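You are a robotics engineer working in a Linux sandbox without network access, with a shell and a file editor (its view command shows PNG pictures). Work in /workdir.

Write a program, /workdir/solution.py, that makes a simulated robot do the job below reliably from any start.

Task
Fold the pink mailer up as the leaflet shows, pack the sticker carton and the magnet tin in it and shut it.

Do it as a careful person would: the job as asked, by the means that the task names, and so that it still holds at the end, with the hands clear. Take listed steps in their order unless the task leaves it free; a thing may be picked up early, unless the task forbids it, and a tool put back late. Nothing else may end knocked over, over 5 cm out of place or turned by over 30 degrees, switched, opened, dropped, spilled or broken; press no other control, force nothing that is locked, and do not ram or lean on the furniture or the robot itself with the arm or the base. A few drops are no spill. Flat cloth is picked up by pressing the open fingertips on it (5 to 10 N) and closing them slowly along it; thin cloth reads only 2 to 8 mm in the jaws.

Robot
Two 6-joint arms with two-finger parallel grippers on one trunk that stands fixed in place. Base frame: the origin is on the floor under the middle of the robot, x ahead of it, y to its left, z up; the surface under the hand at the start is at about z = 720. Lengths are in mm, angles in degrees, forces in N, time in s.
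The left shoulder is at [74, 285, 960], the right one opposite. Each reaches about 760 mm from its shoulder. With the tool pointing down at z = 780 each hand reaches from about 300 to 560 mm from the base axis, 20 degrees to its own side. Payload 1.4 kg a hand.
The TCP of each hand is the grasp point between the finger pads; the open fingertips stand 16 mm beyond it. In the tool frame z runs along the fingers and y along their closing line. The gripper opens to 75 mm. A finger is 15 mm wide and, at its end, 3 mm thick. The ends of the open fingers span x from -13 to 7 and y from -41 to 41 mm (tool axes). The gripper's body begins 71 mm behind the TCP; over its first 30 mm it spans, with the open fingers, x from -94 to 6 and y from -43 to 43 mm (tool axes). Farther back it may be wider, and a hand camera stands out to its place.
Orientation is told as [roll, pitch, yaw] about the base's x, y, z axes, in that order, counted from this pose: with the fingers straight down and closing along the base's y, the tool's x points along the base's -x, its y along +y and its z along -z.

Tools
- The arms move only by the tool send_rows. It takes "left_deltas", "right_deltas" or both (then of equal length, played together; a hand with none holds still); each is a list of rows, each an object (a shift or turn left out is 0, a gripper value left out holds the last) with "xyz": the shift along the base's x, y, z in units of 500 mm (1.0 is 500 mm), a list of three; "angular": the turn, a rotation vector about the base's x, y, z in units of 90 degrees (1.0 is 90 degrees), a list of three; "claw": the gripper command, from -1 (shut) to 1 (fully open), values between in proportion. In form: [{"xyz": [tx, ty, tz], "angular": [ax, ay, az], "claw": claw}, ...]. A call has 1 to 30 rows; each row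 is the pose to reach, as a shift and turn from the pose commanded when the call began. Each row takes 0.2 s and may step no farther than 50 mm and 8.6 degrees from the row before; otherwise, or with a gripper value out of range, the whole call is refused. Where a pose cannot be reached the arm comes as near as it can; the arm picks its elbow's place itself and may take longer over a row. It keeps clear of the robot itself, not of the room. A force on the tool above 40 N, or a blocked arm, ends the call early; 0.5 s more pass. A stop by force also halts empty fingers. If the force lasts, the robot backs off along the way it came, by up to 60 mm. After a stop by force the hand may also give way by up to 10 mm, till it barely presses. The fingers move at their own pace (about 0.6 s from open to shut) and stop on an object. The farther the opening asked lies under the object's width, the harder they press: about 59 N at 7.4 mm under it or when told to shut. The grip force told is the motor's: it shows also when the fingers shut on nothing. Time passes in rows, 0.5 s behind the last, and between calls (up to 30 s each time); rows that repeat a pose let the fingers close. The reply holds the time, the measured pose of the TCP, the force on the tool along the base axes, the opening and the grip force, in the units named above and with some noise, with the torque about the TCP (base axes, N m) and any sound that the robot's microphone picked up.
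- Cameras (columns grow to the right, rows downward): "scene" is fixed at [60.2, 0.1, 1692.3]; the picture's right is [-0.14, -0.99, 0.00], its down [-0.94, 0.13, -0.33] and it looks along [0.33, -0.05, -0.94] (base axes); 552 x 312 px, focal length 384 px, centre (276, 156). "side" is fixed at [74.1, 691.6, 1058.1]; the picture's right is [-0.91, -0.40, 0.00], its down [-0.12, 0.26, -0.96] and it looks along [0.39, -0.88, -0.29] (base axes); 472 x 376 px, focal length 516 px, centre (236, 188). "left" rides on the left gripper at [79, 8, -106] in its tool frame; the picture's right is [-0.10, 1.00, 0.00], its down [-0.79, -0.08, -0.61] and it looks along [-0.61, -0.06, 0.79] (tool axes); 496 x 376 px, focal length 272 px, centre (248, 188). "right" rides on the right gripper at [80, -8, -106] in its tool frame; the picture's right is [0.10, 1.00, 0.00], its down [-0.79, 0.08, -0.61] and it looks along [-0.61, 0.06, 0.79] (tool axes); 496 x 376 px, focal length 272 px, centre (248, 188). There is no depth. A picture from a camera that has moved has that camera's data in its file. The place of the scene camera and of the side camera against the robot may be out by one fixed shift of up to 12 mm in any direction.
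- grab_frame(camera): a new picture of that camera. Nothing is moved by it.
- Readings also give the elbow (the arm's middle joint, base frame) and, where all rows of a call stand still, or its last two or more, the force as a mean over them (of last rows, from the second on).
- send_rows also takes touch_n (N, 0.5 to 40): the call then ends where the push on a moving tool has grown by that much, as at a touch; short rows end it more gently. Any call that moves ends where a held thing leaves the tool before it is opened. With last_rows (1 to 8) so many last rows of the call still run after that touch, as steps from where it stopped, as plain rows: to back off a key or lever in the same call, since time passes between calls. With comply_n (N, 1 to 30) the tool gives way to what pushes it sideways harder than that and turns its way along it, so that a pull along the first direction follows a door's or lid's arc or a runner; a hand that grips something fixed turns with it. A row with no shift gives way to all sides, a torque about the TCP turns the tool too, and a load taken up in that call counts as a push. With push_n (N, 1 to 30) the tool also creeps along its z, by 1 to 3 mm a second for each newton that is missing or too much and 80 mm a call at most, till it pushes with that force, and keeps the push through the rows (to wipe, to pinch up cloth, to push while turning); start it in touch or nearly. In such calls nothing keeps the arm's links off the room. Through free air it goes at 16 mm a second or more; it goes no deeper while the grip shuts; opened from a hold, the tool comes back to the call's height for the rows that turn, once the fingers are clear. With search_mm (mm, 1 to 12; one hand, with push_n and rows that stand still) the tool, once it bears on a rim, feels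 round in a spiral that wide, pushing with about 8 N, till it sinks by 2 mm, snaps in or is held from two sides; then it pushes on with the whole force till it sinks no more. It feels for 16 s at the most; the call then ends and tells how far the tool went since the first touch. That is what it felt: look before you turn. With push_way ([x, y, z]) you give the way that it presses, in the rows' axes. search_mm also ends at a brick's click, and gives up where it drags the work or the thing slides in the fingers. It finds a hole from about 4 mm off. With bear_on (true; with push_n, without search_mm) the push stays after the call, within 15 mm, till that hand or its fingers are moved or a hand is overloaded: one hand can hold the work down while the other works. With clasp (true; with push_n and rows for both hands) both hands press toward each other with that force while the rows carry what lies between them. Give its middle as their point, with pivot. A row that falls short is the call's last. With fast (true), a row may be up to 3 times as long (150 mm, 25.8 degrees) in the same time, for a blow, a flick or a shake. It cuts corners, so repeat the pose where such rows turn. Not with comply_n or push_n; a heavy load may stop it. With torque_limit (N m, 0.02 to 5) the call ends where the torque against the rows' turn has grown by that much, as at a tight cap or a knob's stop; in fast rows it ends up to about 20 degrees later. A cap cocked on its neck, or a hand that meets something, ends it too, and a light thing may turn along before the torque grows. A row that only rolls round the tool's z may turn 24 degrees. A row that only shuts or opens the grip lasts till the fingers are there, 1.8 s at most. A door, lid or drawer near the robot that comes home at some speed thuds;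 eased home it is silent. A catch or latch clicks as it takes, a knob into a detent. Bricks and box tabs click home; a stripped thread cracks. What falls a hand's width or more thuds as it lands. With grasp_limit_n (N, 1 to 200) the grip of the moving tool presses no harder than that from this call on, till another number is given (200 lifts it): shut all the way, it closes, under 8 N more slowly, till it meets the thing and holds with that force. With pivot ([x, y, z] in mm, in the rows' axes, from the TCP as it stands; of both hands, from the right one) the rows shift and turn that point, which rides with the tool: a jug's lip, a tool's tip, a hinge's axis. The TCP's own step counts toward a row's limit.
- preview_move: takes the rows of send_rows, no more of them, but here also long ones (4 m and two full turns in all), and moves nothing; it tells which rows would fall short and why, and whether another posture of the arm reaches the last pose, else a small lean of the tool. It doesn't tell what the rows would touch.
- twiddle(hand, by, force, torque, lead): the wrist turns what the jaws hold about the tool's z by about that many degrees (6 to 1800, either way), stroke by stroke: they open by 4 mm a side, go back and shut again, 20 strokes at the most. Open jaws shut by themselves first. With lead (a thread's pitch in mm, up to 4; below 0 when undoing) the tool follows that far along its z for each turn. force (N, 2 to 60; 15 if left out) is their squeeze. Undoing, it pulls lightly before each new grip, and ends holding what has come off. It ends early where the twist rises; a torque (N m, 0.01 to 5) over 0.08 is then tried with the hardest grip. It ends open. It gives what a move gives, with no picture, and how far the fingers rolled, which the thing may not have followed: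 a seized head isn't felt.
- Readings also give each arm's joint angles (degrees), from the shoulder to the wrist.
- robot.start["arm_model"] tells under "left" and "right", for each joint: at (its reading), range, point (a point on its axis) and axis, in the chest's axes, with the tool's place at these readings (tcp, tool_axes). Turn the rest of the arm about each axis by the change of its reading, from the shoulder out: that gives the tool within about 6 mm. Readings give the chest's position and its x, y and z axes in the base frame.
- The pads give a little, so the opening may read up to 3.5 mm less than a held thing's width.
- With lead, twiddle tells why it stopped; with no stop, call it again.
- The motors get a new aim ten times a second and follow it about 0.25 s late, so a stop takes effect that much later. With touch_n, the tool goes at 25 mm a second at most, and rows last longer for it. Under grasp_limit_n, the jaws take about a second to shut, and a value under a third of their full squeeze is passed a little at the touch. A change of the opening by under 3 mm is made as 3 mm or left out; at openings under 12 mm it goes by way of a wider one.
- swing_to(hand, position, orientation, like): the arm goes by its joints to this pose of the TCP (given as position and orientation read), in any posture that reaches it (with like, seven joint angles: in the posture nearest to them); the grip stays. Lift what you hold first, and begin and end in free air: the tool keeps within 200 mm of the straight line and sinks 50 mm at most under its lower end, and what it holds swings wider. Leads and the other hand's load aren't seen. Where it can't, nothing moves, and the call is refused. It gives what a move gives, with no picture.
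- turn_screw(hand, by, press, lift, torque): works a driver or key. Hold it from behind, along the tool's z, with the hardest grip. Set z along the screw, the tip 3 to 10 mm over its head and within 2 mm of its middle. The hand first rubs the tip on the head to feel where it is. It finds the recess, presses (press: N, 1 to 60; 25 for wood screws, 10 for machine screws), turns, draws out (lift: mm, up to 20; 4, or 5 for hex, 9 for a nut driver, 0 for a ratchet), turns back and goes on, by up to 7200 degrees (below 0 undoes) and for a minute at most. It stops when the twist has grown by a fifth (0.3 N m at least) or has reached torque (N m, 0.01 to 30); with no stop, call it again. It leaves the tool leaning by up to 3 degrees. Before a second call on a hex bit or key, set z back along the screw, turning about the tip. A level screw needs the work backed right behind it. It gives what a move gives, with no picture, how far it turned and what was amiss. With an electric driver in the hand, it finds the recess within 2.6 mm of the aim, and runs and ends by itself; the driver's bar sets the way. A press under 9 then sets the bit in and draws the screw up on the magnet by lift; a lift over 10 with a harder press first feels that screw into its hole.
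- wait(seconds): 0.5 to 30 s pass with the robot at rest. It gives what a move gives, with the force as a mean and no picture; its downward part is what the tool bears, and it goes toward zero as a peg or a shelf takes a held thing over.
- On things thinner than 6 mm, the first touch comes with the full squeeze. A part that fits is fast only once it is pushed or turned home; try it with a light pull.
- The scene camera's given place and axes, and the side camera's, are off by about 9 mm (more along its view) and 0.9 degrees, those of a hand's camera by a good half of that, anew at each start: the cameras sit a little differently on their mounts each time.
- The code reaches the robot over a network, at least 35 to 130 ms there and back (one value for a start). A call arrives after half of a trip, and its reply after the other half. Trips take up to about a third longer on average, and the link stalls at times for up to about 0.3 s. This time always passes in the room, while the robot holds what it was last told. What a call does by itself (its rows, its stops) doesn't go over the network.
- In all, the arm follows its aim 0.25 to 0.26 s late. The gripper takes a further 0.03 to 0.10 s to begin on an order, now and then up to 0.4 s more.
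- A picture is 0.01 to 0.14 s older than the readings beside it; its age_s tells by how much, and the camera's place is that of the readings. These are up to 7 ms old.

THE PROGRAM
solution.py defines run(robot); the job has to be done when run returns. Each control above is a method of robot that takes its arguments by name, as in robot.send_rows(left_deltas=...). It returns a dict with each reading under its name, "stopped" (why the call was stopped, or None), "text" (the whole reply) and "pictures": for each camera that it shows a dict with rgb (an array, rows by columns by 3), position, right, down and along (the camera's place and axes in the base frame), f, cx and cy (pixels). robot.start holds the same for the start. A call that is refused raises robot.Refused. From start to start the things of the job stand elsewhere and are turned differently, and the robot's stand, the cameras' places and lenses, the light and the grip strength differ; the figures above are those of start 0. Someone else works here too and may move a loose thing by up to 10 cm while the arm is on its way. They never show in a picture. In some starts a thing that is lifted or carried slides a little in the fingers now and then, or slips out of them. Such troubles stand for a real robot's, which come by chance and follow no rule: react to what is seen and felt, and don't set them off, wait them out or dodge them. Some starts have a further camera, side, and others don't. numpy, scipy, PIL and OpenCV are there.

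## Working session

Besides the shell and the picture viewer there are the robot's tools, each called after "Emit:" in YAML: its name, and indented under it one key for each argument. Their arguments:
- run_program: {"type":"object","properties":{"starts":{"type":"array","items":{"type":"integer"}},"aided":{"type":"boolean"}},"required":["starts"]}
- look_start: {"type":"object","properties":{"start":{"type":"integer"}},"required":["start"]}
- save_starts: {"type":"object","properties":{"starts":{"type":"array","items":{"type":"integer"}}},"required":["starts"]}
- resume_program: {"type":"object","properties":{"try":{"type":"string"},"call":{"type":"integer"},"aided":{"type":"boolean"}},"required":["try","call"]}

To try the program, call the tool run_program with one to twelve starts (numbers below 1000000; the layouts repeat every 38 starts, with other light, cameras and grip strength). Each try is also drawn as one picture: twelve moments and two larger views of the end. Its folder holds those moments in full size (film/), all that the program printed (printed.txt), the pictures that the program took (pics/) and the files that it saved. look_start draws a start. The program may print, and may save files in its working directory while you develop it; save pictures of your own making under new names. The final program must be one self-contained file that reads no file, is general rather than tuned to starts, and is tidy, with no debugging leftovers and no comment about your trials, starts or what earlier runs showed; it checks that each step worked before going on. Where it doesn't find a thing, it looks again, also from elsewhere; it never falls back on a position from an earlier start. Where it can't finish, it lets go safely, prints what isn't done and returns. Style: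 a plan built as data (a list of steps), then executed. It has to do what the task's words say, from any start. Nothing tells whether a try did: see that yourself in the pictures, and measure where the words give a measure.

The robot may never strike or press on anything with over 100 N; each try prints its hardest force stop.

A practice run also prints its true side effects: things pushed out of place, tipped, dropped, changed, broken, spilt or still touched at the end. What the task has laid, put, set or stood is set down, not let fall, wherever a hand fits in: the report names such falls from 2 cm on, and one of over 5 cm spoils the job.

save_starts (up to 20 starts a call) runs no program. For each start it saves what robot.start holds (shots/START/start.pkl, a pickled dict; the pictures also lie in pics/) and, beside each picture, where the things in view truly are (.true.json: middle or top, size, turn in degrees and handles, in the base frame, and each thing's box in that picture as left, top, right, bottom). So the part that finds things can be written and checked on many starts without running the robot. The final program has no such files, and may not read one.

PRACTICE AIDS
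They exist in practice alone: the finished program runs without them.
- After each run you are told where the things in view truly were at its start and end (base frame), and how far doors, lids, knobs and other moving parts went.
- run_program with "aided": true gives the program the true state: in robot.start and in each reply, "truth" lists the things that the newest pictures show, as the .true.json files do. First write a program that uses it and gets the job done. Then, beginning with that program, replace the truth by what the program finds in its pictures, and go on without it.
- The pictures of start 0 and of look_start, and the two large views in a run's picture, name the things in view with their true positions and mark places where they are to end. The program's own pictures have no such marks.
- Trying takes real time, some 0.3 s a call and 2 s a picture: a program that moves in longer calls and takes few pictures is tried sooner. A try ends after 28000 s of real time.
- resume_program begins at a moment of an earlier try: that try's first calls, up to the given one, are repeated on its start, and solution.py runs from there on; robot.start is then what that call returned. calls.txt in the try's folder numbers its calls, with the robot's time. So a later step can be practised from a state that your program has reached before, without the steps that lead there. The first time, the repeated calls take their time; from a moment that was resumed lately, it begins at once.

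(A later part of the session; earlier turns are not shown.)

```bash
cd /workdir; cat src/62_moving.py src/64_box.py
```

```text
# ---------------------------------------------------------------- moving the mailer

FACING = -90.0
LID_RANGES = {"back": range(60, 101, 10), "lid": range(-60, 31, 10)}


def stands_at(job, goal, within=(15, 5)):
    return np.all(np.array(apart(job.mailer.place, goal)) < within)


def fingertip_pose(arm, tip):
    """A pose with the fingertips at a point, leaning no more than the arm's reach asks for."""
    out = unit([tip[0] - 60, tip[1] - 300 * arm.side, 0])
    poses = {lean: tool_at(tip, ray(-UP, lean, 1, out) - (0, 0.2 * arm.side, 0), np.array([-1, 0.5 * arm.side, 0]))
             for lean in range(0, 36, 5)}
    return poses[max(poses, key=lambda lean: min(arm.margin(poses[lean]), 18) - lean / 20)]


def drag_path(arm, places):
    """The poses of a hand whose fingertips ride on the blank, as far to the hand's side as it can follow."""
    surround = np.array([(0, 0), (16, 0), (-16, 0), (0, 16), (0, -16)])
    spots = [spot + CARD / 2 * UP for spot in CARD_GRID if panel_at(spot[:2] + surround).all()]

    def merit(spot):
        way = np.array([apply(place, spot) - apply(place, (0, 15, 0)) for place in places])
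        return min(arm.side * way[:, 1].min(), 150) - 0.4 * abs(way[:, 0].mean()) + 2 * min(way[:, 0].min() + 90, 0)

    for spot in sorted(spots, key=merit, reverse=True):
        tips = [apply(place, spot) for place in places]
        first, last = fingertip_pose(arm, tips[0]), fingertip_pose(arm, tips[-1])
        poses = [between(first, last, share) for share in np.linspace(0, 1, len(places))]
        poses = [shifted(pose, tip - apply(pose, TIP)) for pose, tip in zip(poses, tips)]
        if min(map(arm.margin, poses)) > 10:
            aims = [shifted(poses[0], 45 * UP)] + [arm.pressing(pose, 4 * unit(tips[-1] - tips[0]) - 7 * UP) for pose in poses]
            if all(arm.margin(aim) > 5 and beam_gap(arm.balls(aim)) > 8 for aim in aims):
                return poses
    raise Trouble(f"the {arm.name} hand cannot reach the blank")


def drag(job, goal):
    """Presses the fingertips of both hands on the flat blank and slides it to a place, clear of the leaflet."""
    rig, places = job.rig, [between(job.mailer.place, goal, share) for share in np.linspace(0, 1, 7)]
    places[1:] = [job.station(yaw_of(place), place[1, 3], place[0, 3]) for place in places[1:]]
    paths = {name: drag_path(arm, places) for name, arm in job.arms.items()}
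    for name in HANDS:
        job.go(name, shifted(paths[name][0], 45 * UP), 0)
    rig.move({name: [shifted(path[0], 10 * UP)] for name, path in paths.items()})
    rig.settle({name: shifted(path[0], 10 * UP) for name, path in paths.items()}, 2, 1)
    rig.move({name: [job.arms[name].pressing(path[0], -7 * UP)] for name, path in paths.items()}, step=7)
    for stage in (1, 2, 3, 4, 5, 6, 6):
        rig.move({name: [arm.pressing(paths[name][stage], capped(arm.push() * (1, 1, 0), 4) - 7 * UP)]
                  for name, arm in job.arms.items()}, step=12)
    rig.move({name: [arm.pose, shifted(arm.pose, 45 * UP)] for name, arm in job.arms.items()})
    job.mailer = job.mailer.but(place=places[-1])


def slide_blank(job, goal):
    """Drags the flat blank to a place, stroke by stroke."""
    for _ in range(8):
        if stands_at(job, goal):
            return
        share = 1 / np.ceil((np.array(apart(job.mailer.place, goal)) / (150, 48)).max())
        drag(job, between(job.mailer.place, goal, share))
        job.track()
    raise Trouble("the blank does not follow the fingers")


def take_front(job, hand, goal, lean):
    """Takes the front wall, stands it upright and sets the mailer to a place with it. Tells how the hand then holds it."""
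    mailer, front = job.mailer, 91.5 if job.locked else 88.5
    key = Key(40 * OUT - FLOOR_Y * BACK + ray(-BACK, front, 39), (lean, 90 - front, 90), 0.5)
    hand.reach(key._replace(width=42), 55)
    hand.grip(0.5)
    job.rig.move({hand.name: [shifted(hand.pose(key, between(mailer.place, goal, share)), UP)
                              for share in np.linspace(0, 1, 9)[1:]]}, step=15, swing=6)
    job.mailer = mailer.but({"front": 88.0}, goal)
    job.rig.settle({hand.name: hand.pose(key)}, 1.5)
    return key


@contextlib.contextmanager
def held_for(job, side, goal):
    """One hand sets the mailer to a place and holds it down by its front wall for the other hand, which is given."""
    worker, holder = Hand(job, side), Hand(job, other(side))
    job.go(side, PARKED[side])
    holder.stroke([take_front(job, holder, goal, 42)._replace(force=-15 * UP)], 6)
    worker.look(LID_RANGES)
    yield worker
    job.go(side, PARKED[side])
    holder.withdraw(60, 30)


def set_at(job, goal):
    """Sets the mailer to a place by its front wall."""
    name = "left" if job.mailer.place[0, 0] + goal[0, 0] > -0.7 else "right"
    hand = Hand(job, name)
    job.go(other(name), PARKED[other(name)])
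    take_front(job, hand, goal, 12)
    hand.withdraw(60, 36)
    job.track()


def bring(job, goal, within=(15, 5)):
    """Brings the mailer to a place: by its front wall once that stands."""
    if job.mailer.angles["front"] < 60:
        return slide_blank(job, goal)
    for _ in range(3):
        if stands_at(job, goal, within):
            return
        set_at(job, goal)
    if not stands_at(job, goal, 2 * np.array(within)):
        raise Trouble("the mailer does not follow the hand")

# ---------------------------------------------------------------- folding the box

STRIP_CREASE, STRIP_END = (TOP_X + INNER_X) / 2 * OUT, 61.0


def lay_crosswise(job):
    """Lays the mailer with its front toward one hand and its lid toward the other, and gives those hands."""
    end = -1 if job.mailer.place[0, 0] > 0 else 1
    bring(job, job.station(90 + 90 * end, 40 * end))
    return [Hand(job, name, end) for name in HANDS[::end]]


def hold(hand, tip, way, lean, against):
    """Holds the mailer down against a hand that works on a flap lying that way."""
    hand.set_down(Key(tip + CARD * UP, across(-way, lean), 0, against * way - 28 * UP))


def start_flap(job, hand, name, crease, way, length):
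    """Sees to it that a flap stands off the table far enough for the fingertips to get under it."""
    for _ in range(4):
        if job.mailer.angles[name] > 8:
            return
        hand.rock(crease, way, length)
        job.assume({name: 12.0})
        job.track({name: range(0, 31, 6)})
    raise Trouble(f"the {name} flap stays flat")


def lay_over(hand, crease, way, radius, lean):
    """Pushes a wall over till it lies nearly flat on the floor, so that it springs back to upright."""
    hand.sweep(crease, way, 166, ramp((0, 50), (60, radius)), lean, most=24)
    hand.stroke([Key(crease + ray(way, angle, 45), across(way, lean(angle))) for angle in range(160, 50, -20)], 9)


def raise_front(job):
    worker, holder = lay_crosswise(job)
    crease, way = np.array([25, -FLOOR_Y, 0]), -BACK
    start_flap(job, worker, "front", crease, way, WALL)
    hold(holder, np.array([25, 28, 0]), way, 30, 3)
    worker.slip_under(crease, way, WALL, 50)
    lay_over(worker, crease, way, 45, ramp((20, 50), (80, 38)))
    job.assume({"front": 90.0, "left front ear": -42.0, "right front ear": -42.0})
    worker.withdraw()
    holder.withdraw()


def raise_back(job):
    holder, worker = lay_crosswise(job)
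    crease, way, attitude = np.array([25, FLOOR_Y, 0]), BACK, across(BACK, 45)
    if job.mailer.angles["back"] < 8:
        start_flap(job, worker, "tuck", np.array([25, TUCK_Y, 0]), way, TUCK_END - TUCK_Y)
    hold(holder, np.array([25, -16, 0]), way, 15, 6)
    worker.slip_under(crease, way, TUCK_END - FLOOR_Y - 3, 45)
    if job.mailer.angles["back"] < 40:
        worker.sweep(crease, way, 95, ramp((0, 200), (30, 190), (60, 165)), ramp((0, 45)))
        worker.stroke([Key(crease + ray(way, angle, radius), attitude) for angle, radius in ((60, 165), (25, 165), (10, 110))], 20)
    worker.stroke([Key(crease + ray(way, 15, 50), attitude)], 15)
    lay_over(worker, crease, way, 50, ramp((0, 45)))
    worker.stroke([Key(crease + out * way + 25 * UP, attitude) for out in (110, 200)], 20)
    job.assume({"back": 86.0, "lid": -36.0, "left back ear": -40.0, "right back ear": -40.0})
    holder.withdraw(90)


def fold_ear(job, hand, wall):
    """Pushes an ear round, low down so that its wall is not tilted, till it lies nearly against the wall."""
    name, away = f"{hand.name} {wall} ear", BACK if wall == "back" else -BACK
    hinge = EAR_X * OUT + FLOOR_Y * away + ray(away, job.mailer.angles[wall], 14)

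    def key(angle, force=0.0, off=7.0, radius=38.0):
        attitudes = ((50, 0, 0), (50, 30, -25), (32, 40, 25)) if wall == "back" else ((45, 15, 20), (45, 10, -20), (45, 10, -20))
        attitude = [np.interp(angle, (0, 90, 160), column) for column in zip(*attitudes)]
        push = ray(OUT, angle + 90, 1, -away)
        return Key(hinge + ray(OUT, angle, radius, -away) - off * push, attitude, 0, force * push)

    angle = job.mailer.angles[name]
    if angle > 35:
        hand.reach(key(angle, off=18, radius=32))
    else:
        outside = key(0, off=(EAR_END - EAR_X) * np.sin(np.radians(max(0, -angle))) + 20, radius=27)
        hand.reach(outside if wall == "back" else outside._replace(attitude=(38, 10, 80)))
        hand.stroke([key(0, 0.5, 15, 30), key(16, 0.6)])
        hand.follow([key(angle) for angle in (32, 48, 64)], 3)
        angle = 64
    hand.stroke([key(angle, 0.5 + angle / 100) for angle in np.linspace(angle, 166 if wall == "back" else 160, 8)[1:]])
    hand.stroke([key(angle, radius=29) for angle in (140, 120, 100, 80, 60)] + [key(55, off=35, radius=29)], 15)
    job.assume({name: 85.0})


def ear_ranges(side):
    return [{f"{side} {wall} ear": range(-60, 151, 15)} for wall in ("front", "back")]


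def ears_out(job, side):
    return [wall for wall in ("back", "front") if job.mailer.angles[f"{side} {wall} ear"] < 80]


def fold_ears(job, side):
    """Folds a side's ears in. The other hand holds the floor down and keeps the front wall from tilting inward."""
    bring(job, job.station(FACING, room=(218, -200 * END[side], 55)), (9, 5))
    worker, holder = Hand(job, side), Hand(job, other(side))
    key = Key(np.array([42, -27, CARD]), (0, 10, 0), 30, -22 * UP)
    holder.set_down(key)
    holder.stroke([key._replace(attitude=(0, 22, 0))], swing=6)
    for wall in ears_out(job, side):
        fold_ear(job, worker, wall)
    worker.withdraw(50)
    holder.stroke([key], swing=6)
    holder.withdraw()


def hold_ear(job, holder, worker):
    """Takes a back ear, stands the back wall upright with it and presses the mailer down."""
    angle, crease = job.mailer.angles[f"{holder.name} back ear"], FLOOR_Y * BACK + CARD / 2 * UP

    def key(wall, width, force=NO_FORCE, lean=0.0):
        tip = turn(OUT, wall - 90) @ (EAR_X * OUT + ray(OUT, angle, 34, -BACK) + CARD / 2 * UP)
        return Key(crease + tip, (lean, max(wall - 70, 0), 90 - angle), width, force)

    wall = min(job.mailer.angles["back"] + 2, 88)
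    holder.reach(key(wall, 26), 70)
    for last in (False, False, True):
        holder.stroke([key(wall, 0.5)], hold=3)
        holder.stroke([key(90, 0.5, -3 * UP), key(90, 0.5, -22 * UP, -3)], 6, swing=4)
        job.assume({"back": 87.0})
        worker.look({"back": range(70, 96, 5)})
        if last or 83.5 < job.mailer.angles["back"] < 89.3:
            return
        wall = np.clip(wall + job.mailer.angles["back"] - 86.5, 66, 88)
        holder.ease(0)
        holder.grip(20)
        holder.stroke([key(wall, 20)], swing=6)
        job.rig.settle({holder.name: holder.pose(key(wall, 20))}, 1.5)


def cup(outer, roll, radius, slack=0.0, width=None, lean=None, force=NO_FORCE):
    """The key with one fingertip on the side's inner wall and the other behind its outer wall, or at a width and lean."""
    inner = FLOOR_X * OUT + ray(OUT, outer, WALL) + ray(OUT, outer + np.clip(roll - 20, 0, 90), INNER_X - TOP_X)
    inner += ray(OUT, outer + roll, radius) + ray(OUT, outer + roll - 90, CARD / 2) + CARD / 2 * UP
    if width is None:
        span = (FLOOR_X + CARD / 2) * OUT + ray(OUT, outer, min(27, inner[2] - 2)) - inner
        width, lean = np.linalg.norm(span) + slack, np.degrees(np.arctan2(-span[2], span[0]))
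    return Key(inner + ray(OUT, -lean, width / 2), (lean, 12, 0), width, force)


def peel(hand, crease, way, length):
    """Creases a flat flap by the friction of the shut fingertips on its edge, so that it stays raised a little."""
    attitude = across(way, 4)
    hand.set_down(Key(crease + (length + 11) * way, attitude, 0, -5 * UP))
    edge = crease + (length + 2.5) * way
    hand.stroke([Key(edge, attitude, 0, force) for force in (-3 * way - 5 * UP, -8 * way - 5 * UP, -8 * way)], 7)
    for angles in ((5, 10, 18), (28, 38), (43, 48)):
        hand.stroke([Key(crease + ray(way, angle, length + 2.5), attitude, 0, ray(way, angle, -9) + ray(way, angle + 90, 1.5))
                     for angle in angles], 7)
    hand.stroke([Key(crease + ray(way, angle, length + out), attitude) for angle, out in ((46, 6), (34, 22))], 12)


def roll_of(job, side):
    return job.mailer.angles[f"{side} top"] + job.mailer.angles[f"{side} inner"]


def side_ranges(side):
    return {f"{side} outer": range(0, 91, 15), f"{side} top, {side} inner": (0, 10, 20, 30, 45, 60, 90)}


def stands(job, side):
    """Whether a side's outer wall stays upright, as it does only once the inner wall holds it."""
    return job.mailer.angles[f"{side} outer"] > 78


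def crease_side(job, hand):
    """Sees to it that a side's outer wall is creased, by lifting the strip along an arc on which the fingertips need not slide."""
    for _ in range(4):
        outer, roll = job.mailer.angles[f"{hand.name} outer"], roll_of(job, hand.name)
        if outer > 18:
            return
        if 2 * outer + roll < 5:
            peel(hand, STRIP_CREASE, OUT, STRIP_END)
            job.assume({f"{hand.name} top": 4.0, f"{hand.name} inner": 8.0})
        roll = max(30, roll + 10)
        hand.slip_under(STRIP_CREASE, OUT, STRIP_END, 50)
        hand.stroke([cup(angle, roll, 36, 0, 0, 50, -OUT) for angle in (8, 25)])
        hand.follow([cup(angle, roll, 36, 0, 0, 50) for angle in (45, 66)])
        hand.stroke([cup(angle, 30, 44, 0, 0, 50) for angle in (45, 25, 5)], 15)
        job.assume({f"{hand.name} outer": 30.0})
        hand.withdraw(45)
        hand.look(side_ranges(hand.name))
    raise Trouble(f"the {hand.name} side stays flat")


def raise_side(job, hand):
    """Raises a side's creased outer wall with its inner wall between the open fingers."""
    def behind(outer, clear=0.0, force=0.0):
        tip = FLOOR_X * OUT + ray(OUT, outer, np.interp(outer, (45, 87), (40, 27))) + ray(OUT, outer - 90, CARD / 2 + clear)
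        return Key(tip + CARD / 2 * UP - ray(OUT, -55, FULL_WIDTH / 2), (55, 12, 0), FULL_WIDTH, ray(OUT, outer + 90, force))

    outer = job.mailer.angles[f"{hand.name} outer"]
    if roll_of(job, hand.name) > 65:
        hand.reach(behind(outer, 5), 60)
        return hand.follow([behind(angle, 0, 0.5) for angle in np.linspace(outer, 87, 5)[1:]])
    hand.reach(cup(0, 20, 44, 0, 0, 50), 45)
    hand.stroke([cup(8, 30, 34, 0, 0, 50), cup(25, 30, 32, 0, 0, 50, -OUT)])
    hand.follow([cup(50, 35, 29, 0, 0, 52), cup(68, 40, 26, 0, 30, 55), cup(80, 45, 23, 0, 55, 55), cup(86, 60, 21, 0, 64, 55),
                 cup(87, 75, 25, 6)])


def astride(width, height, down=0.0, opening=None, pitch=12.0):
    """The key with the upright fingers on both faces of a side wall."""
    return Key(np.array([FLOOR_X + CARD / 2 - width / 2, 0, height]), (0, pitch, 0), width if opening is None else opening,
               -down * UP)


def roll_inner_wall(hand):
    """Rolls the inner wall down over the ears."""
    hand.follow([cup(*values) for values in ((87, 90, 31, 4), (87, 105, 37), (88, 120, 43), (89, 135, 47), (90, 150, 48))])
    hand.stroke([astride(32, 15, 3)])
    hand.stroke([astride(14, 15, 0, 32)])


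def seat_tabs(job, hand):
    """Squeezes the inner wall against the outer one and works it down in a light grip till its tabs click."""
    clicks = job.rig.clicks
    hand.grip(4, grasp_limit_n=FULL_GRIP)
    if not 2.5 * CARD < hand.arm.width < 5 * CARD:
        raise Trouble(f"the {hand.name} side's two walls are not between the fingers")
    for squeeze in (14, 20, 17):
        hand.stroke([astride(10, 17, 0, 14)], hold=2)
        hand.grip(0, grasp_limit_n=squeeze)
        for down, pitches in ((12, (12,)), (21, (12,)), (27, (12, 21, 3, 12)), (27, (21, 3, 21, 3, 12))):
            if job.rig.clicks == clicks and hand.tip[2] > 6:
                hand.stroke([astride(9.5, 12, down, 0, pitch) for pitch in pitches], swing=6)
        if job.rig.clicks > clicks:
            return


def fold_side(job, side):
    """Raises a side's outer wall, rolls its inner wall over the ears and presses the tabs into their slots."""
    if ears_out(job, side) and not stands(job, side):
        return fold_ears(job, side)
    if not job.locked:
        set_at(job, job.station(FACING))
    bring(job, job.station(FACING), (15, 8))
    worker, holder = Hand(job, side), Hand(job, other(side))
    if job.locked:
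        holder.set_down(Key(np.array([30, -12, CARD]), (12, 18, 0), 0, -2 * OUT - 27 * UP))
        worker.look()
    else:
        hold_ear(job, holder, worker)
    if stands(job, side):
        worker.reach(astride(14, 15, 0, 32), 70)
    else:
        job.rig.clicks = 0
        crease_side(job, worker)
        raise_side(job, worker)
        roll_inner_wall(worker)
    holder.ease(8)
    worker.grip(4, grasp_limit_n=40)
    if job.locked:
        holder.ease(-4)
    seat_tabs(job, worker)
    folded = {f"{side} {part}": 90.0 for part in SIDE_PARTS}
    job.assume(folded)
    worker.withdraw(68, 20)
    job.go(side, PARKED[side])
    holder.withdraw(80, None if job.locked else 24)
    job.track(side_ranges(side))
    for along in (0, -30, 30):
        if stands(job, side) and side not in job.locked:
            job.assume(folded)
            worker.set_down(Key(np.array([86.5, along, 63]), (0, 12, 90), 0, -22 * UP))
            worker.withdraw(45)
            if job.rig.clicks >= 2:
                job.locked.add(side)
```

```bash
cd /workdir; cat src/30_arms.py; grep -n "out of reach" runs/077_start39/log.txt | cut -c1-400 | head
```

```text
# ---------------------------------------------------------------- the arms

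JOINT_RANGE = np.array([[-148, 173], [-88, 118], [20, 175], [-88, 88], [2, 178], [-118, 118]], float)
JOINT_STIFFNESS = np.array([80, 80, 80, 10, 10, 10]) * 1000.0
JOINT_FRICTION = np.array([4, 5, 4, 1, 0.7, 0.5])
UPPER_ARM, FOREARM, FOREARM_RISE, WRIST = 264.0, 245.0, 60.0, 74.0
WRIST_TO_TCP = np.array([44.0, 0.0, 166.3])
TIP = np.array([0.5, 0.0, 16.0])
FULL_WIDTH = 75.0


class Trouble(Exception):
    """A step that could not be done."""


def spin(axis, degrees):
    """A turn about one of the three coordinate axes."""
    c, s = np.cos(np.radians(degrees)), np.sin(np.radians(degrees))
    i, j = (axis + 1) % 3, (axis + 2) % 3
    rotation = np.eye(3)
    rotation[i, i], rotation[i, j], rotation[j, i], rotation[j, j] = c, -s, s, c
    return rotation


def arm_links(side, q):
    """The frames of turret, upper arm, forearm, wrist, hand and tool; side is 1 on the left and -1 on the right."""
    steps = (((60, 300 * side, 960), 2, -side * q[0]), ((20, 0, 0), 1, q[1]), ((0, 0, UPPER_ARM), 1, q[2]),
             ((-FOREARM_RISE, 0, FOREARM), 1, q[3]), ((0, 0, WRIST), 0, side * (90 - q[4])))
    links = [np.eye(4)]
    for shift, axis, angle in steps:
        links.append(links[-1] @ frame(spin(axis, angle), shift))
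    roll = spin(2, -side * q[5])
    return links[1:] + [links[-1] @ frame(roll, roll @ WRIST_TO_TCP)]


def arm_joints(side, tool):
    """The joint angles that put the tool there, or None beyond the arm's length."""
    x, z = tool[:3, 0], tool[:3, 2]
    wrist = apply(tool, -WRIST_TO_TCP) - (60, 300 * side, 960)
    heading = np.arctan2(wrist[1], wrist[0])
    out, across = np.array([np.cos(heading), np.sin(heading), 0]), np.array([-np.sin(heading), np.cos(heading), 0])
    pitch = np.arctan2(z @ out, z[2]) % (2 * np.pi)
    inward = np.cos(pitch) * out - np.sin(pitch) * UP
    roll = np.arctan2(np.cross(z, inward) @ x, inward @ x)
    r, h = wrist @ out - WRIST * np.sin(pitch) - 20, wrist[2] - WRIST * np.cos(pitch)
    a, b, d = UPPER_ARM, np.hypot(FOREARM, FOREARM_RISE), np.hypot(r, h)
    if not 60 < d < a + b:
        return None
    shoulder = np.arctan2(r, h) - np.arccos((a * a + d * d - b * b) / (2 * a * d))
    elbow = np.pi - np.arccos((a * a + b * b - d * d) / (2 * a * b)) + np.arctan2(FOREARM_RISE, FOREARM)
    return np.degrees([-side * heading, shoulder, elbow, pitch - shoulder - elbow,
                       np.pi / 2 + side * np.arcsin(np.clip(z @ across, -1, 1)), -side * roll])


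HAND_BALLS = np.array([(-70, 18, -92, 27), (-70, -18, -92, 27), (-18, 18, -92, 27), (-18, -18, -92, 27), (-44, 0, -122, 44),
                       (-44, 0, -166, 50), (86, 0, -116, 28), (35, 0, -105, 16)], float)
FINGER_BALLS = np.array([(0, 2, 8, 8), (-8, 3, -10, 15), (-20, 8, -34, 20), (-12, 12, -58, 19), (-42, 12, -52, 19),
                        (-72, 12, -62, 19)], float)


def arm_balls(side, q, width):
    """The arm as balls: middle and radius."""
    links = arm_links(side, q)
    hand = np.vstack([HAND_BALLS] + [(FINGER_BALLS + (0, width / 2, 0, 0)) * (1, s, 1, 1) for s in (-1, 1)])
    joints = [links[1][:3, 3], links[2][:3, 3], apply(links[2], (-60, 0, 50)), links[3][:3, 3], links[4][:3, 3]]
    limbs = [(*(a + (b - a) * k / n), radius) for a, b, radius, n in zip(joints, joints[1:], (50, 50, 40, 48), (7, 2, 6, 2))
             for k in range(n)]
    return np.vstack([np.column_stack([apply(links[-1], hand[:, :3]), hand[:, 3]]), limbs])


def tool_at(tip, pointing, camera_side):
    """The tool's frame with the middle of the fingertips at a point."""
    z = unit(pointing)
    x = unit(camera_side - z * np.dot(camera_side, z))
    rotation = np.column_stack([x, np.cross(z, x), z])
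    return frame(rotation, tip - rotation @ TIP)


def shifted(f, shift):
    return frame(f[:3, :3], f[:3, 3] + shift)


def between(a, b, share):
    rotation = cv2.Rodrigues(cv2.Rodrigues(b[:3, :3] @ a[:3, :3].T)[0] * share)[0] @ a[:3, :3]
    return frame(rotation, a[:3, 3] + share * (b[:3, 3] - a[:3, 3]))


def apart(a, b):
    """The distance and the angle between two frames."""
    cosine = (np.trace(b[:3, :3] @ a[:3, :3].T) - 1) / 2
    return np.linalg.norm(b[:3, 3] - a[:3, 3]), np.degrees(np.arccos(np.clip(cosine, -1, 1)))


def read_pose(reply, hand):
    rotation = Rotation.from_euler("xyz", reply[hand + "_orientation"], degrees=True).as_matrix()
    return frame(rotation @ TOOL_DOWN, reply[hand + "_position"])


class Arm:
    """One arm: what it reads, what it was told, and how the truth differs from both."""

    def __init__(self, name, start):
        self.name, self.side = name, 1 if name == "left" else -1
        self.offsets, self.shift = np.zeros(6), np.zeros(3)
        self.read(start)
        self.command, self.opening = self.reading, FULL_WIDTH
        self.mount = inverse(self.reading) @ Picture(start["pictures"][name]).camera

    def read(self, reply):
        self.reading = read_pose(reply, self.name)
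        self.width, self.grip = reply[self.name + "_width"], reply[self.name + "_grip_force"]

    def at_joints(self, q):
        return shifted(arm_links(self.side, q + self.offsets)[-1], self.shift)

    def as_true(self, tool):
        q = arm_joints(self.side, tool)
        return tool if q is None else self.at_joints(q)

    def joints_for(self, pose):
        q = arm_joints(self.side, shifted(pose, -self.shift))
        return None if q is None else q - self.offsets

    @property
    def pose(self):
        return self.as_true(self.reading)

    @property
    def aim(self):
        return self.as_true(self.command)

    @property
    def tip(self):
        return apply(self.pose, TIP)

    def balls(self, pose=None, width=None):
        q = self.joints_for(self.pose if pose is None else pose)
        return arm_balls(self.side, q + self.offsets, self.width if width is None else width) + (*self.shift, 0)

    def levers(self, q):
        tip = apply(self.at_joints(q), TIP)
        return np.array([apply(self.at_joints(q + 0.01 * step), TIP) - tip for step in np.eye(6)]) / np.radians(0.01)

    def pressing(self, pose, force):
        """The aim at which the soft arm, held at a pose, presses with a force at its fingertips."""
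        q = self.joints_for(pose)
        if q is None:
            raise Trouble(f"the {self.name} hand cannot reach")
        return self.at_joints(q + np.degrees(self.levers(q) @ force / JOINT_STIFFNESS))

    def push(self):
        """The force with which the fingertips press, told by how far the joints lag."""
        q = self.joints_for(self.pose)
        torques = np.radians(self.joints_for(self.aim) - q) * JOINT_STIFFNESS
        return np.linalg.lstsq(self.levers(q) / JOINT_FRICTION[:, None], torques / JOINT_FRICTION, rcond=None)[0]

    def margin(self, pose):
        """How many degrees the joints stay inside their ranges at a true pose."""
        q = self.joints_for(pose)
        return -90.0 if q is None else min((q - JOINT_RANGE[:, 0]).min(), (JOINT_RANGE[:, 1] - q).min())


class Rig:
    """Moves the hands along true poses and takes pictures with true camera places."""

    def __init__(self, robot):
        self.robot, self.reply = robot, robot.start
        self.arms = {name: Arm(name, robot.start) for name in HANDS}
        self.scene_fix, self.levels, self.clicks = np.eye(4), {}, 0

    def take(self, reply):
        self.reply = reply
        self.clicks += sum(line.count("click") for line in reply["text"].splitlines() if line.startswith("heard"))
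        for arm in self.arms.values():
            arm.read(reply)
        return reply

    def move(self, paths, step=40.0, swing=8.0, hold=0, carrying=False, restore=True, **options):
        """Plays {hand: [pose or (pose, opening), ...]} together. Tells why it stopped early, or None."""
        legs = max(len(path) for path in paths.values())
        now = {name: (self.arms[name].aim, self.arms[name].opening) for name in paths}
        rows = {name: [] for name in paths}
        for leg in range(legs):
            goals = {name: path[min(leg, len(path) - 1)] for name, path in paths.items()}
            goals = {name: goal if isinstance(goal, tuple) else (goal, now[name][1]) for name, goal in goals.items()}
            gaps = np.array([apart(now[name][0], goals[name][0]) for name in paths])
            count = max(1, int(np.ceil((gaps / (step, swing)).max() - 1e-3)))
            for name in paths:
                (a, open_a), (b, open_b) = now[name], goals[name]
                rows[name] += [(between(a, b, share), open_a + share * (open_b - open_a))
                               for share in np.arange(1, count + 1) / count]
            now = goals
        for name in paths:
            rows[name] += rows[name][-1:] * hold
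            if min(self.arms[name].margin(pose) for pose, _ in rows[name]) < -3:
                raise Trouble(f"the {name} hand cannot reach")
        for first in range(0, len(rows[name]), 30):
            stopped = self.send({name: rows[name][first:first + 30] for name in paths}, options, restore)
            if stopped and "left the tool" in stopped and not carrying:
                done = first + int(re.search(r"row (\d+)", stopped + " row 1")[1]) - 1
                return self.move({name: rows[name][done:] for name in paths}, step, swing, **options)
            if stopped:
                return stopped
        return None

    def travel(self, hand, poses, opening):
        """Takes a hand through some poses by its joints, and lets it come to rest."""
        arm = self.arms[hand]
        path, joints = [], [arm.joints_for(pose) for pose in [arm.aim] + poses]
        for a, b in zip(joints, joints[1:]):
            fine = [arm.at_joints(a + share * (b - a)) for share in np.linspace(0, 1, 9)]
            count = int(8 * max((np.array(apart(p, q)) / (45, 8)).max() for p, q in zip(fine, fine[1:]))) + 1
            path += [(arm.at_joints(a + (k + 1) / count * (b - a)), opening) for k in range(count)]
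        return self.move({hand: path}, step=48, swing=8.4, hold=1)

    def send(self, rows, options, restore):
        deltas, ends = {}, {}
        for name, poses in rows.items():
            arm = self.arms[name]
            deltas[name + "_deltas"] = []
            for pose, opening in poses:
                goal = arm_links(arm.side, arm.joints_for(pose))[-1]
                swing = Rotation.from_matrix(goal[:3, :3] @ arm.command[:3, :3].T).as_rotvec(degrees=True)
                deltas[name + "_deltas"].append({"xyz": ((goal[:3, 3] - arm.command[:3, 3]) / 500).tolist(),
                                                 "angular": (swing / 90).tolist(),
                                                 "claw": float(np.clip(2 * opening / FULL_WIDTH - 1, -1, 1))})
            ends[name] = (goal, opening)
        reply = self.take(self.robot.send_rows(**deltas, **options))
        resting = {name: [(arm.aim, arm.opening)] for name, arm in self.arms.items() if name not in rows}
        short = "out of reach" in reply["text"]
        for name, arm in self.arms.items():
            arm.command, arm.opening = ends.get(name, (arm.command, arm.opening))
            if reply["stopped"] or (short and name in rows):
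                self.aim_anew(arm, reply)
        if resting and restore and "left the tool" in (reply["stopped"] or ""):
            self.move(resting, step=12, restore=False)
        return reply["stopped"]

    def aim_anew(self, arm, reply):
        """After a call that ended early, tells an arm to stay where it reads, so that its command is known again."""
        arm.command = read_pose(reply, arm.name)
        arm.opening = min(arm.opening, arm.width) if reply[arm.name + "_grip_force"] > 4 else arm.width
        with contextlib.suppress(self.robot.Refused):
            self.take(self.robot.swing_to(hand=arm.name, position=reply[arm.name + "_position"],
                                          orientation=reply[arm.name + "_orientation"],
                                          like=reply[arm.name + "_joint angles"]))

    def settle(self, goals, within=0.8, tries=3):
        """Trims the commands of hands in free air till they truly stand at their goals."""
        for _ in range(tries):
            errors = {name: goal[:3, 3] - self.arms[name].pose[:3, 3] for name, goal in goals.items()}
            errors = {name: error for name, error in errors.items() if np.linalg.norm(error) > within}
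            if not errors:
                break
            self.move({name: [frame(goals[name][:3, :3], self.arms[name].aim[:3, 3] + error)]
                       for name, error in errors.items()})

    def look(self, name):
        picture = Picture(self.robot.grab_frame(camera=name)["pictures"][name], self.levels.get(name))
        if name in self.arms:
            picture.camera = self.arms[name].pose @ self.arms[name].mount
            hide_gripper(picture, self.arms[name].pose, self.arms[name].width, 6)
        else:
            picture.camera, picture.slack = self.scene_fix @ picture.camera, (0.05, 1.0)
        for arm in self.arms.values():
            if arm.name != name:
                hide_balls(picture, arm.balls())
        return picture
174:   [246] ["left hand out of reach, approached as far as the arm can: row 3 (row 3: the arm would meet the robot's body; short by 11.0 mm and 2.0 degrees)"]
206:   [294] ["left hand out of reach, approached as far as the arm can: row 3 (row 3: the arm would meet the robot's body; short by 11.0 mm and 2.0 degrees)"]
237:   [342] ["left hand out of reach, approached as far as the arm can: row 3 (row 3: the arm would meet the robot's body; short by 10.0 mm and 2.0 degrees)"]
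269:   [390] ["left hand out of reach, approached as far as the arm can: row 3 (row 3: the arm would meet the robot's body; short by 9.0 mm and 2.0 degrees)"]
297:   [433] ["left hand out of reach, approached as far as the arm can: row 3 (row 3: the arm would meet the robot's body; short by 10.0 mm and 2.0 degrees)"]
```

```bash
cd /workdir; cat src/66_lid.py src/70_packing.py src/80_plan.py
```

```text
# ---------------------------------------------------------------- the lid

def lid_axes(job, angle=None):
    """The middle of the lid's hinge, the way from there along the lid, and the way its inside faces."""
    back, lid = job.mailer.angles["back"], job.mailer.angles["lid"] if angle is None else angle
    return FLOOR_Y * BACK + CARD / 2 * UP + ray(BACK, back, WALL), ray(BACK, back + lid), ray(BACK, back + lid + 90)


def fold_tuck(job):
    """Takes the tuck flap from the side and turns it over, letting the lid give way backward."""
    def key(lid, tuck, width=0.5):
        hinge, along, inward = lid_axes(job, lid)
        radial = ray(along, tuck, 1, inward)
        return Key(hinge + (TUCK_Y - LID_Y) * along + 27 * radial + 52 * OUT,
                   (-ray(radial, 60, 1, OUT), ray(radial, 150, 1, OUT)), width)

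    with held_for(job, "right", job.station(FACING - 14.5, 45, 412)) as hand:
        lid, tuck = job.mailer.angles["lid"], job.mailer.angles["tuck"]
        hand.reach(key(lid, tuck, 40), 50)
        hand.grip(0.5)
        for angles in np.linspace((lid, tuck), (-55, 130), 7)[1:]:
            hand.stroke([key(*angles)], 12, swing=6)
        hand.stroke([key(*angles) for angles in np.linspace((-55, 130), (-15, 70), 5)[1:]], 12, swing=6)
        job.assume({"lid": -25.0, "tuck": 65.0})
        hand.withdraw(60, 30)


def bend_wing(job, hand):
    """Takes a wing by its edge and turns it in."""
    def key(angle, width=0.5):
        radial = ray(OUT, angle, 1, inward)
        slant = np.interp(angle, (0, 90), (20, 10))
        return Key(hinge + 60 * along + WING_X * OUT + 25 * radial,
                   (-ray(radial, slant, 1, along), -ray(radial, slant + 90, 1, along)), width)

    hinge, along, inward = lid_axes(job)
    name = f"{hand.name} wing"
    hand.reach(key(job.mailer.angles[name], 36), 50)
    hand.grip(0.5)
    for angles in np.linspace(job.mailer.angles[name], 118, 9)[1:].reshape(-1, 2):
        hand.stroke([key(angle) for angle in angles], 12, swing=7)
    hand.stroke([key(angle) for angle in np.linspace(118, 62, 5)[1:]], 12, swing=7)
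    job.assume({name: 58.0})
    hand.withdraw(60, 30)


def flatten_wing(job, hand):
    """Pushes a half folded wing over with one finger while the other passes behind the lid, and squeezes it flat."""
    def key(out, depth, width, push=0.0, lift=0.0):
        return Key(hinge + 42 * along + out * OUT + (depth - width / 2) * inward,
                   (-ray(OUT, 13, 1, along), -ray(OUT, 103, 1, along)), width, lift * inward - push * OUT)

    hinge, along, inward = lid_axes(job)
    name = f"{hand.name} wing"
    hand.reach(key(WING_X + 12 + 32 / np.tan(np.radians(min(job.mailer.angles[name], 58))), 28, 52), 50)
    for values in ((95, 29, 52, 4, 1), (82, 30, 52, 6, 0.5), (68, 28, 46, 6), (56, 24, 36, 6), (46, 20, 28, 6)):
        hand.stroke([key(*values)])
    hand.grip(10)
    job.assume({name: 90.0})
    hand.stroke([key(50, 62, FULL_WIDTH)], hold=2)
    hand.stroke([key(120, 62, FULL_WIDTH)], 15)


def fold_wing(job, side):
    name = f"{side} wing"
    with held_for(job, side, job.station(FACING - 14 * END[side])) as hand:
        if job.mailer.angles[name] < 45:
            bend_wing(job, hand)
            hand.look(LID_RANGES, {name: range(0, 101, 10)})
        if job.mailer.angles[name] >= 45:
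            flatten_wing(job, hand)


def gape_of(job):
    return 180 - job.mailer.angles["back"] - job.mailer.angles["lid"]


def hold_ridge(holder):
    """Presses one finger on a side wall's top, with the other against its outer face so that it cannot slip inside."""
    key = Key(np.array([88, 3, 57]), (54, 18, 0), 12)
    holder.reach(key._replace(tip=key.tip + ray(OUT, 36, 18)), 40)
    holder.stroke([key._replace(tip=key.tip - ray(OUT, 36, 2)), key._replace(force=-23 * UP)], 6)


def on_lid(job, gape, reach, slope, width=FULL_WIDTH, down=0.0, back=0.0, lift=0.0):
    """The key with one fingertip on the lid, so far from its hinge, and the other at a slope beyond its front edge."""
    hinge, along, inward = lid_axes(job, 180 - gape - job.mailer.angles["back"])
    pointing = ray(along, slope + 90, 1, inward)
    return Key(hinge + reach * along - (CARD / 2 + lift) * inward + ray(along, slope, width / 2, inward) - 2.5 * pointing,
               (ray(pointing, 25, 1, -OUT), OUT), width, down * inward - back * along)


def tuck_in(job, hand, holder):
    """Swings the lid over with one finger and bends the tuck flap in behind the front wall with the other."""
    def swung(gape, **more):
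        return key(gape, 97, gape - np.interp(gape, (40, 80), (14, 0)), **more)

    key = partial(on_lid, job)
    hold_ridge(holder)
    if holder.push[2] > -12:
        raise Trouble(f"the {holder.name} hand has slipped off the side wall")
    hand.look()
    gape = gape_of(job)
    hand.reach(swung(gape, lift=np.interp(gape, (70, 115), (12, 22))), 70)
    for gapes in np.linspace(gape, 36, 8).reshape(-1, 2):
        hand.stroke([swung(gape, down=1.5) for gape in gapes])
    hand.stroke([key(36, 97, 40, 50, 1.5)], swing=6)
    hand.stroke([key(36, 94, 60, 36, 1.5, 1)], swing=6)
    for gape, reach in ((36, 85), (35, 77), (27, 77), (19, 77)):
        hand.follow([key(gape, reach, 60, 36)], 4)
        job.rig.settle({hand.name: hand.pose(key(gape, reach, 60, 36))}, 2, 2)
    hand.stroke([key(18, 78, 42, 46, 2.5, 1), key(17, 80, 17, 62, 2.5)], swing=6)
    holder.withdraw()


def shut_lid(job):
    """Tucks the flap in, unless it is in already, and presses the lid home."""
    hand, holder = Hand(job, "right"), Hand(job, "left")
    if gape_of(job) > 85:
        bring(job, job.station(FACING - 26, -10), (15, 4))
    if gape_of(job) > 24:
        tuck_in(job, hand, holder)
    else:
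        hand.reach(on_lid(job, 24, 82, 17, 62, lift=8), 50)
    for gape, down in ((12, 3), (6, 3), (0, 4), (0, 12), (0, 22)):
        hand.stroke([on_lid(job, gape, 82, gape, 62, down)])
    job.assume({"lid": 90.0, "tuck": 90.0})
    hand.withdraw(90)

# ---------------------------------------------------------------- the carton and the tin

THING_SIDE = {"carton": "left", "tin": "right"}
SEATS = {"carton": (frame(turn(UP, 90), (-21, 4, CARD)), 20), "tin": (frame(turn(UP, 180), (38, 2, CARD)), 8)}
GENTLE_GRIP, GOOD_MATCH, ASIDE_Y = 8, 0.33, 385.0


def find_thing(job, name):
    """Looks for a thing all over the table, and from elsewhere if it is hidden."""
    for spot in (None, (260, 500, 960), (400, 330, 1020), (380, 130, 1020)):
        for hand in (THING_SIDE[name], other(THING_SIDE[name])):
            if spot is not None:
                job.go(hand, tool_at(np.multiply(spot, (1, job.arms[hand].side, 1)), (0.2, 0, -1), -OUT), FULL_WIDTH)
            for camera in ("scene", hand):
                place, match = spot_thing(job.rig.look(camera), name, np.array([450.0, 0.0]), 600)
                if match > GOOD_MATCH:
                    job.things[name] = place
                    return place
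            job.go(hand, PARKED[hand])
    raise Trouble(f"the {name} is not to be seen")


def best_grasp(job, name, place, pitches):
    """The hand, the turn of a thing's frame and the tool's pose in that frame with which the thing is best taken."""
    def merit(option):
        hand, place, grasp = option
        arm, pose = job.arms[hand], place @ grasp
        margin = min(arm.margin(shifted(pose, rise * UP)) for rise in (0, 85))
        if margin < 0:
            return margin - 500
        balls = arm.balls(pose, THING_WIDTH[name] + 14)
        return min(margin, 25) + 4 * min(gap(balls, obstacles), beam_gap(balls), 8) + 10 * (hand == THING_SIDE[name]) + 3 * place[0, 0]

    job.things.pop(name, None)
    obstacles = job.obstacles()
    job.things[name] = place
    places = [place @ frame(turn(UP, yaw)) for yaw in range(0, 360, 180 if name == "carton" else 20)]
    grasps = [tool_at(4.5 * UP, ray(-UP, pitch, 1, OUT), -OUT) for pitch in pitches]
    return max(itertools.product(HANDS, places, grasps), key=merit)


def level_at(job, place):
    return TABLE_Z + CARD * (panel_at(apply(inverse(job.mailer.place), place[:3, 3])[:2]) == 1)


def look_down(job, hand, target):
    """Takes a picture of a point from as steeply above it as the arm allows."""
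    arm, obstacles = job.arms[hand], job.obstacles()
    job.go(other(hand), PARKED[other(hand)])
    out = unit((target - (60, 300 * arm.side, 0)) * (1, 1, 0))
    for slope, roll in itertools.product(range(5, 46, 5), (90, -90, 60, -60, 0)):
        sight, camera_side = ray(-UP, slope, 1, out), turn(UP, roll) @ -out
        pose = tool_at(target, ray(sight, 17, 1, camera_side), camera_side)
        pose = shifted(pose, target - 260 * sight - apply(pose, arm.mount[:3, 3]))
        if arm.margin(pose) > 5 and job.room(hand, pose, FULL_WIDTH, obstacles) > 20:
            job.go(hand, pose, FULL_WIDTH)
            break
    return job.rig.look(hand)


def pick_up(job, name, pitches):
    """Finds a thing, looks at it closely and takes it gently. Tells the hand and its pose in the thing's frame."""
    hand, place, grasp = best_grasp(job, name, find_thing(job, name), pitches)
    for _ in range(3):
        job.go(other(hand), PARKED[other(hand)])
        job.go(hand, shifted(place @ grasp, 80 * UP), FULL_WIDTH)
        seen, match = spot_thing(job.rig.look(hand), name, place[:3, 3], 120, level_at(job, place))
        if match < GOOD_MATCH:
            seen, match = spot_thing(look_down(job, hand, place[:3, 3]), name, place[:3, 3], 120, level_at(job, place))
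        if match < GOOD_MATCH:
            raise Trouble(f"the {name} is no longer there")
        shift = np.linalg.norm(seen[:2, 3] - place[:2, 3])
        hand, place, grasp = best_grasp(job, name, seen, pitches)
        if shift < 12:
            break
    arm, pose = job.arms[hand], place @ grasp
    job.go(hand, shifted(pose, 80 * UP), FULL_WIDTH if place[2, 3] == TABLE_Z else THING_WIDTH[name] + 12)
    job.rig.move({hand: [shifted(pose, 24 * UP)]}, step=20)
    job.rig.settle({hand: shifted(pose, 24 * UP)}, 1.5)
    seen, match = spot_thing(job.rig.look(hand), name, place[:3, 3], 120, place[2, 3])
    if match < 0.75 * GOOD_MATCH or apart(seen, place)[0] > 12:
        raise Trouble(f"the {name} has been moved")
    if job.rig.move({hand: [shifted(arm.aim, -26 * UP)]}, step=7) or arm.tip[2] > place[2, 3] + THING_HEIGHT - 4:
        raise Trouble(f"the fingers do not get round the {name}")
    job.rig.settle({hand: pose}, 1.5, 2)
    job.rig.move({hand: [(arm.aim, 0)]}, hold=4, grasp_limit_n=GENTLE_GRIP)
    del job.things[name]
    job.carried = (hand, pose)
    return hand, grasp


def carry(job, name, goal, height, pitches, detour=lambda start: []):
    """Takes a thing from wherever it lies, carries it at a height and sets it down at a place. Tells the hand."""
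    def move(*poses, **options):
        if abs(arm.width - THING_WIDTH[name]) > 7 or job.rig.move({hand: list(poses)}, carrying=True, **options):
            raise Trouble(f"the {name} is not firmly in the fingers")

    hand, grasp = pick_up(job, name, pitches)
    arm, above = job.arms[hand], shifted(goal @ grasp, height * UP)
    move(shifted(arm.aim, height * UP), step=15)
    move(*[shifted(above, point - goal[:3, 3]) for point in detour(arm.tip)], above, step=25, swing=6)
    job.rig.settle({hand: above}, 1.5)
    move(shifted(arm.aim, (10 - height) * UP), shifted(arm.aim, (-3 - height) * UP), step=8)
    move((arm.aim, THING_WIDTH[name] + 10), hold=2, grasp_limit_n=FULL_GRIP)
    job.carried = None
    job.rig.move({hand: [shifted(arm.aim, 90 * UP)]}, step=20)
    return hand


def put_aside(job, name):
    """Sets a thing down where neither the blank nor the hands will come, unless it is there already."""
    find_thing(job, name)
    if not is_aside(job, name):
        goal = on_table(job.station(0)[0, 3] + 25, ASIDE_Y * job.arms[THING_SIDE[name]].side, 0)
        hand = carry(job, name, goal, 14, (10, 22, -5))
        job.go(hand, PARKED[hand])
        find_thing(job, name)


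def is_aside(job, name):
    return name in job.things and abs(job.things[name][1, 3]) > ASIDE_Y - 25


def pack(job, name):
    """Sets a thing on its seat in the mailer, with the hand at a pitch that clears the lid's wings, and looks at it there."""
    def before_the_wings(start):
        along = np.clip(apply(inverse(job.mailer.place), start)[0], -190, 190)
        return apply(job.mailer.place, [(along, -35, CARD), (seat[0, 3], -35, CARD)])

    job.track()
    bring(job, job.station(FACING), (40, 20))
    seat, pitch = SEATS[name]
    hand = carry(job, name, job.mailer.place @ seat, 82, (pitch,), before_the_wings)
    job.track()
    goal = (job.mailer.place @ seat)[:3, 3]
    seen, match = spot_thing(look_down(job, hand, goal), name, goal, 40, goal[2])
    if match > GOOD_MATCH and np.linalg.norm(seen[:3, 3] - goal) < 10:
        job.packed.add(name)
    job.go(hand, PARKED[hand])

# ---------------------------------------------------------------- the plan

def survey(job):
    """Finds the blank, learns the arms and the cameras from it, and finds the leaflet."""
    for hand in HANDS:
        job.go(hand, PARKED[hand], FULL_WIDTH)
    job.mailer = calibrate(job.rig, find_blank(job.rig.look("scene")))
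    job.leaflet = find_leaflet(job.rig.look("scene"), job.mailer)


def let_go(job):
    """Sets down what is carried, opens the hands and takes them clear."""
    if job.carried:
        hand, pose = job.carried
        if job.arms[hand].width > 30:
            job.rig.move({hand: [shifted(pose, (job.arms[hand].pose[2, 3] - pose[2, 3]) * UP), pose]}, step=12)
        job.carried = None
    for name, arm in job.arms.items():
        job.rig.move({name: [arm.pose]}, step=15)
        job.rig.move({name: [(arm.aim, min(FULL_WIDTH, arm.width + 16))]}, hold=2, grasp_limit_n=FULL_GRIP)
    for name, arm in job.arms.items():
        if arm.tip[2] < TABLE_Z + 190:
            with contextlib.suppress(Trouble):
                job.rig.move({name: [shifted(arm.aim, -70 * arm.aim[:3, 2])]}, step=15)
    for name in HANDS:
        with contextlib.suppress(Trouble):
            job.go(name, PARKED[name])


def folded(name, least):
    return lambda job: job.mailer.angles[name] >= least


# A step: its name, what does it, the ranges in which to look for the angles that it changes, and what shows that it is done.
Step = namedtuple("Step", "name act ranges done tries", defaults=(5,))

PLAN = [
    Step("find the blank and the leaflet", survey, None, lambda job: job.leaflet is not None),
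    *[Step(f"put the {name} out of the way", partial(put_aside, name=name), None, partial(is_aside, name=name))
      for name in THING_SIDE],
    Step("raise the front wall", raise_front,
         [{"front": range(0, 131, 10)}] + [{f"{side} front ear": range(-75, 1, 15)} for side in HANDS], folded("front", 80)),
    Step("raise the back wall", raise_back,
         [{"back": range(0, 111, 10), "lid": range(-60, 16, 15)}] + [{f"{side} back ear": range(-75, 1, 15)} for side in HANDS],
         folded("back", 78)),
    *[Step(f"fold the {side} ears in", partial(fold_ears, side=side), [LID_RANGES] + ear_ranges(side),
           lambda job, side=side: not ears_out(job, side)) for side in HANDS[::-1]],
    *[Step(f"fold and lock the {side} side", partial(fold_side, side=side), [LID_RANGES, side_ranges(side)] + ear_ranges(side),
           lambda job, side=side: side in job.locked, 6) for side in HANDS[::-1]],
    Step("fold the left wing", partial(fold_wing, side="left"), [LID_RANGES, {"left wing": range(0, 121, 10)}],
         folded("left wing", 84)),
    Step("fold the tuck flap", fold_tuck, [LID_RANGES, {"tuck": range(0, 121, 10)}], folded("tuck", 52)),
    Step("fold the right wing", partial(fold_wing, side="right"), [LID_RANGES, {"right wing": range(0, 121, 10)}],
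         folded("right wing", 84)),
    *[Step(f"pack the {name}", partial(pack, name=name), None, lambda job, name=name: name in job.packed) for name in THING_SIDE],
    Step("shut the lid", shut_lid, [{"lid": range(-40, 96, 9), "tuck": (65, 90)}], lambda job: gape_of(job) < 13),
]


def attempt(job, step, action):
    """Tells whether an action went through. Where it did not, the hands let go."""
    try:
        action(job)
    except (Trouble, job.rig.robot.Refused) as trouble:
        print(f"Trying to {step.name}: {trouble}")
        let_go(job)
        return False
    return True


def carry_out(job, step):
    """Does a step and looks at what came of it, till it is done or its tries are used up."""
    seen = True
    for _ in range(step.tries):
        if seen and step.done(job):
            break
        if seen:
            attempt(job, step, step.act)
        seen = step.ranges is None or attempt(job, step, lambda job: job.track(*step.ranges))
    return seen and step.done(job)


def run(robot):
    job = Job(robot)
    for number, step in enumerate(PLAN):
        if not carry_out(job, step):
            print("Not done:", "; ".join(step.name for step in PLAN[number:]))
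            break
    else:
        print("The mailer is folded, packed and shut.")
    let_go(job)
```

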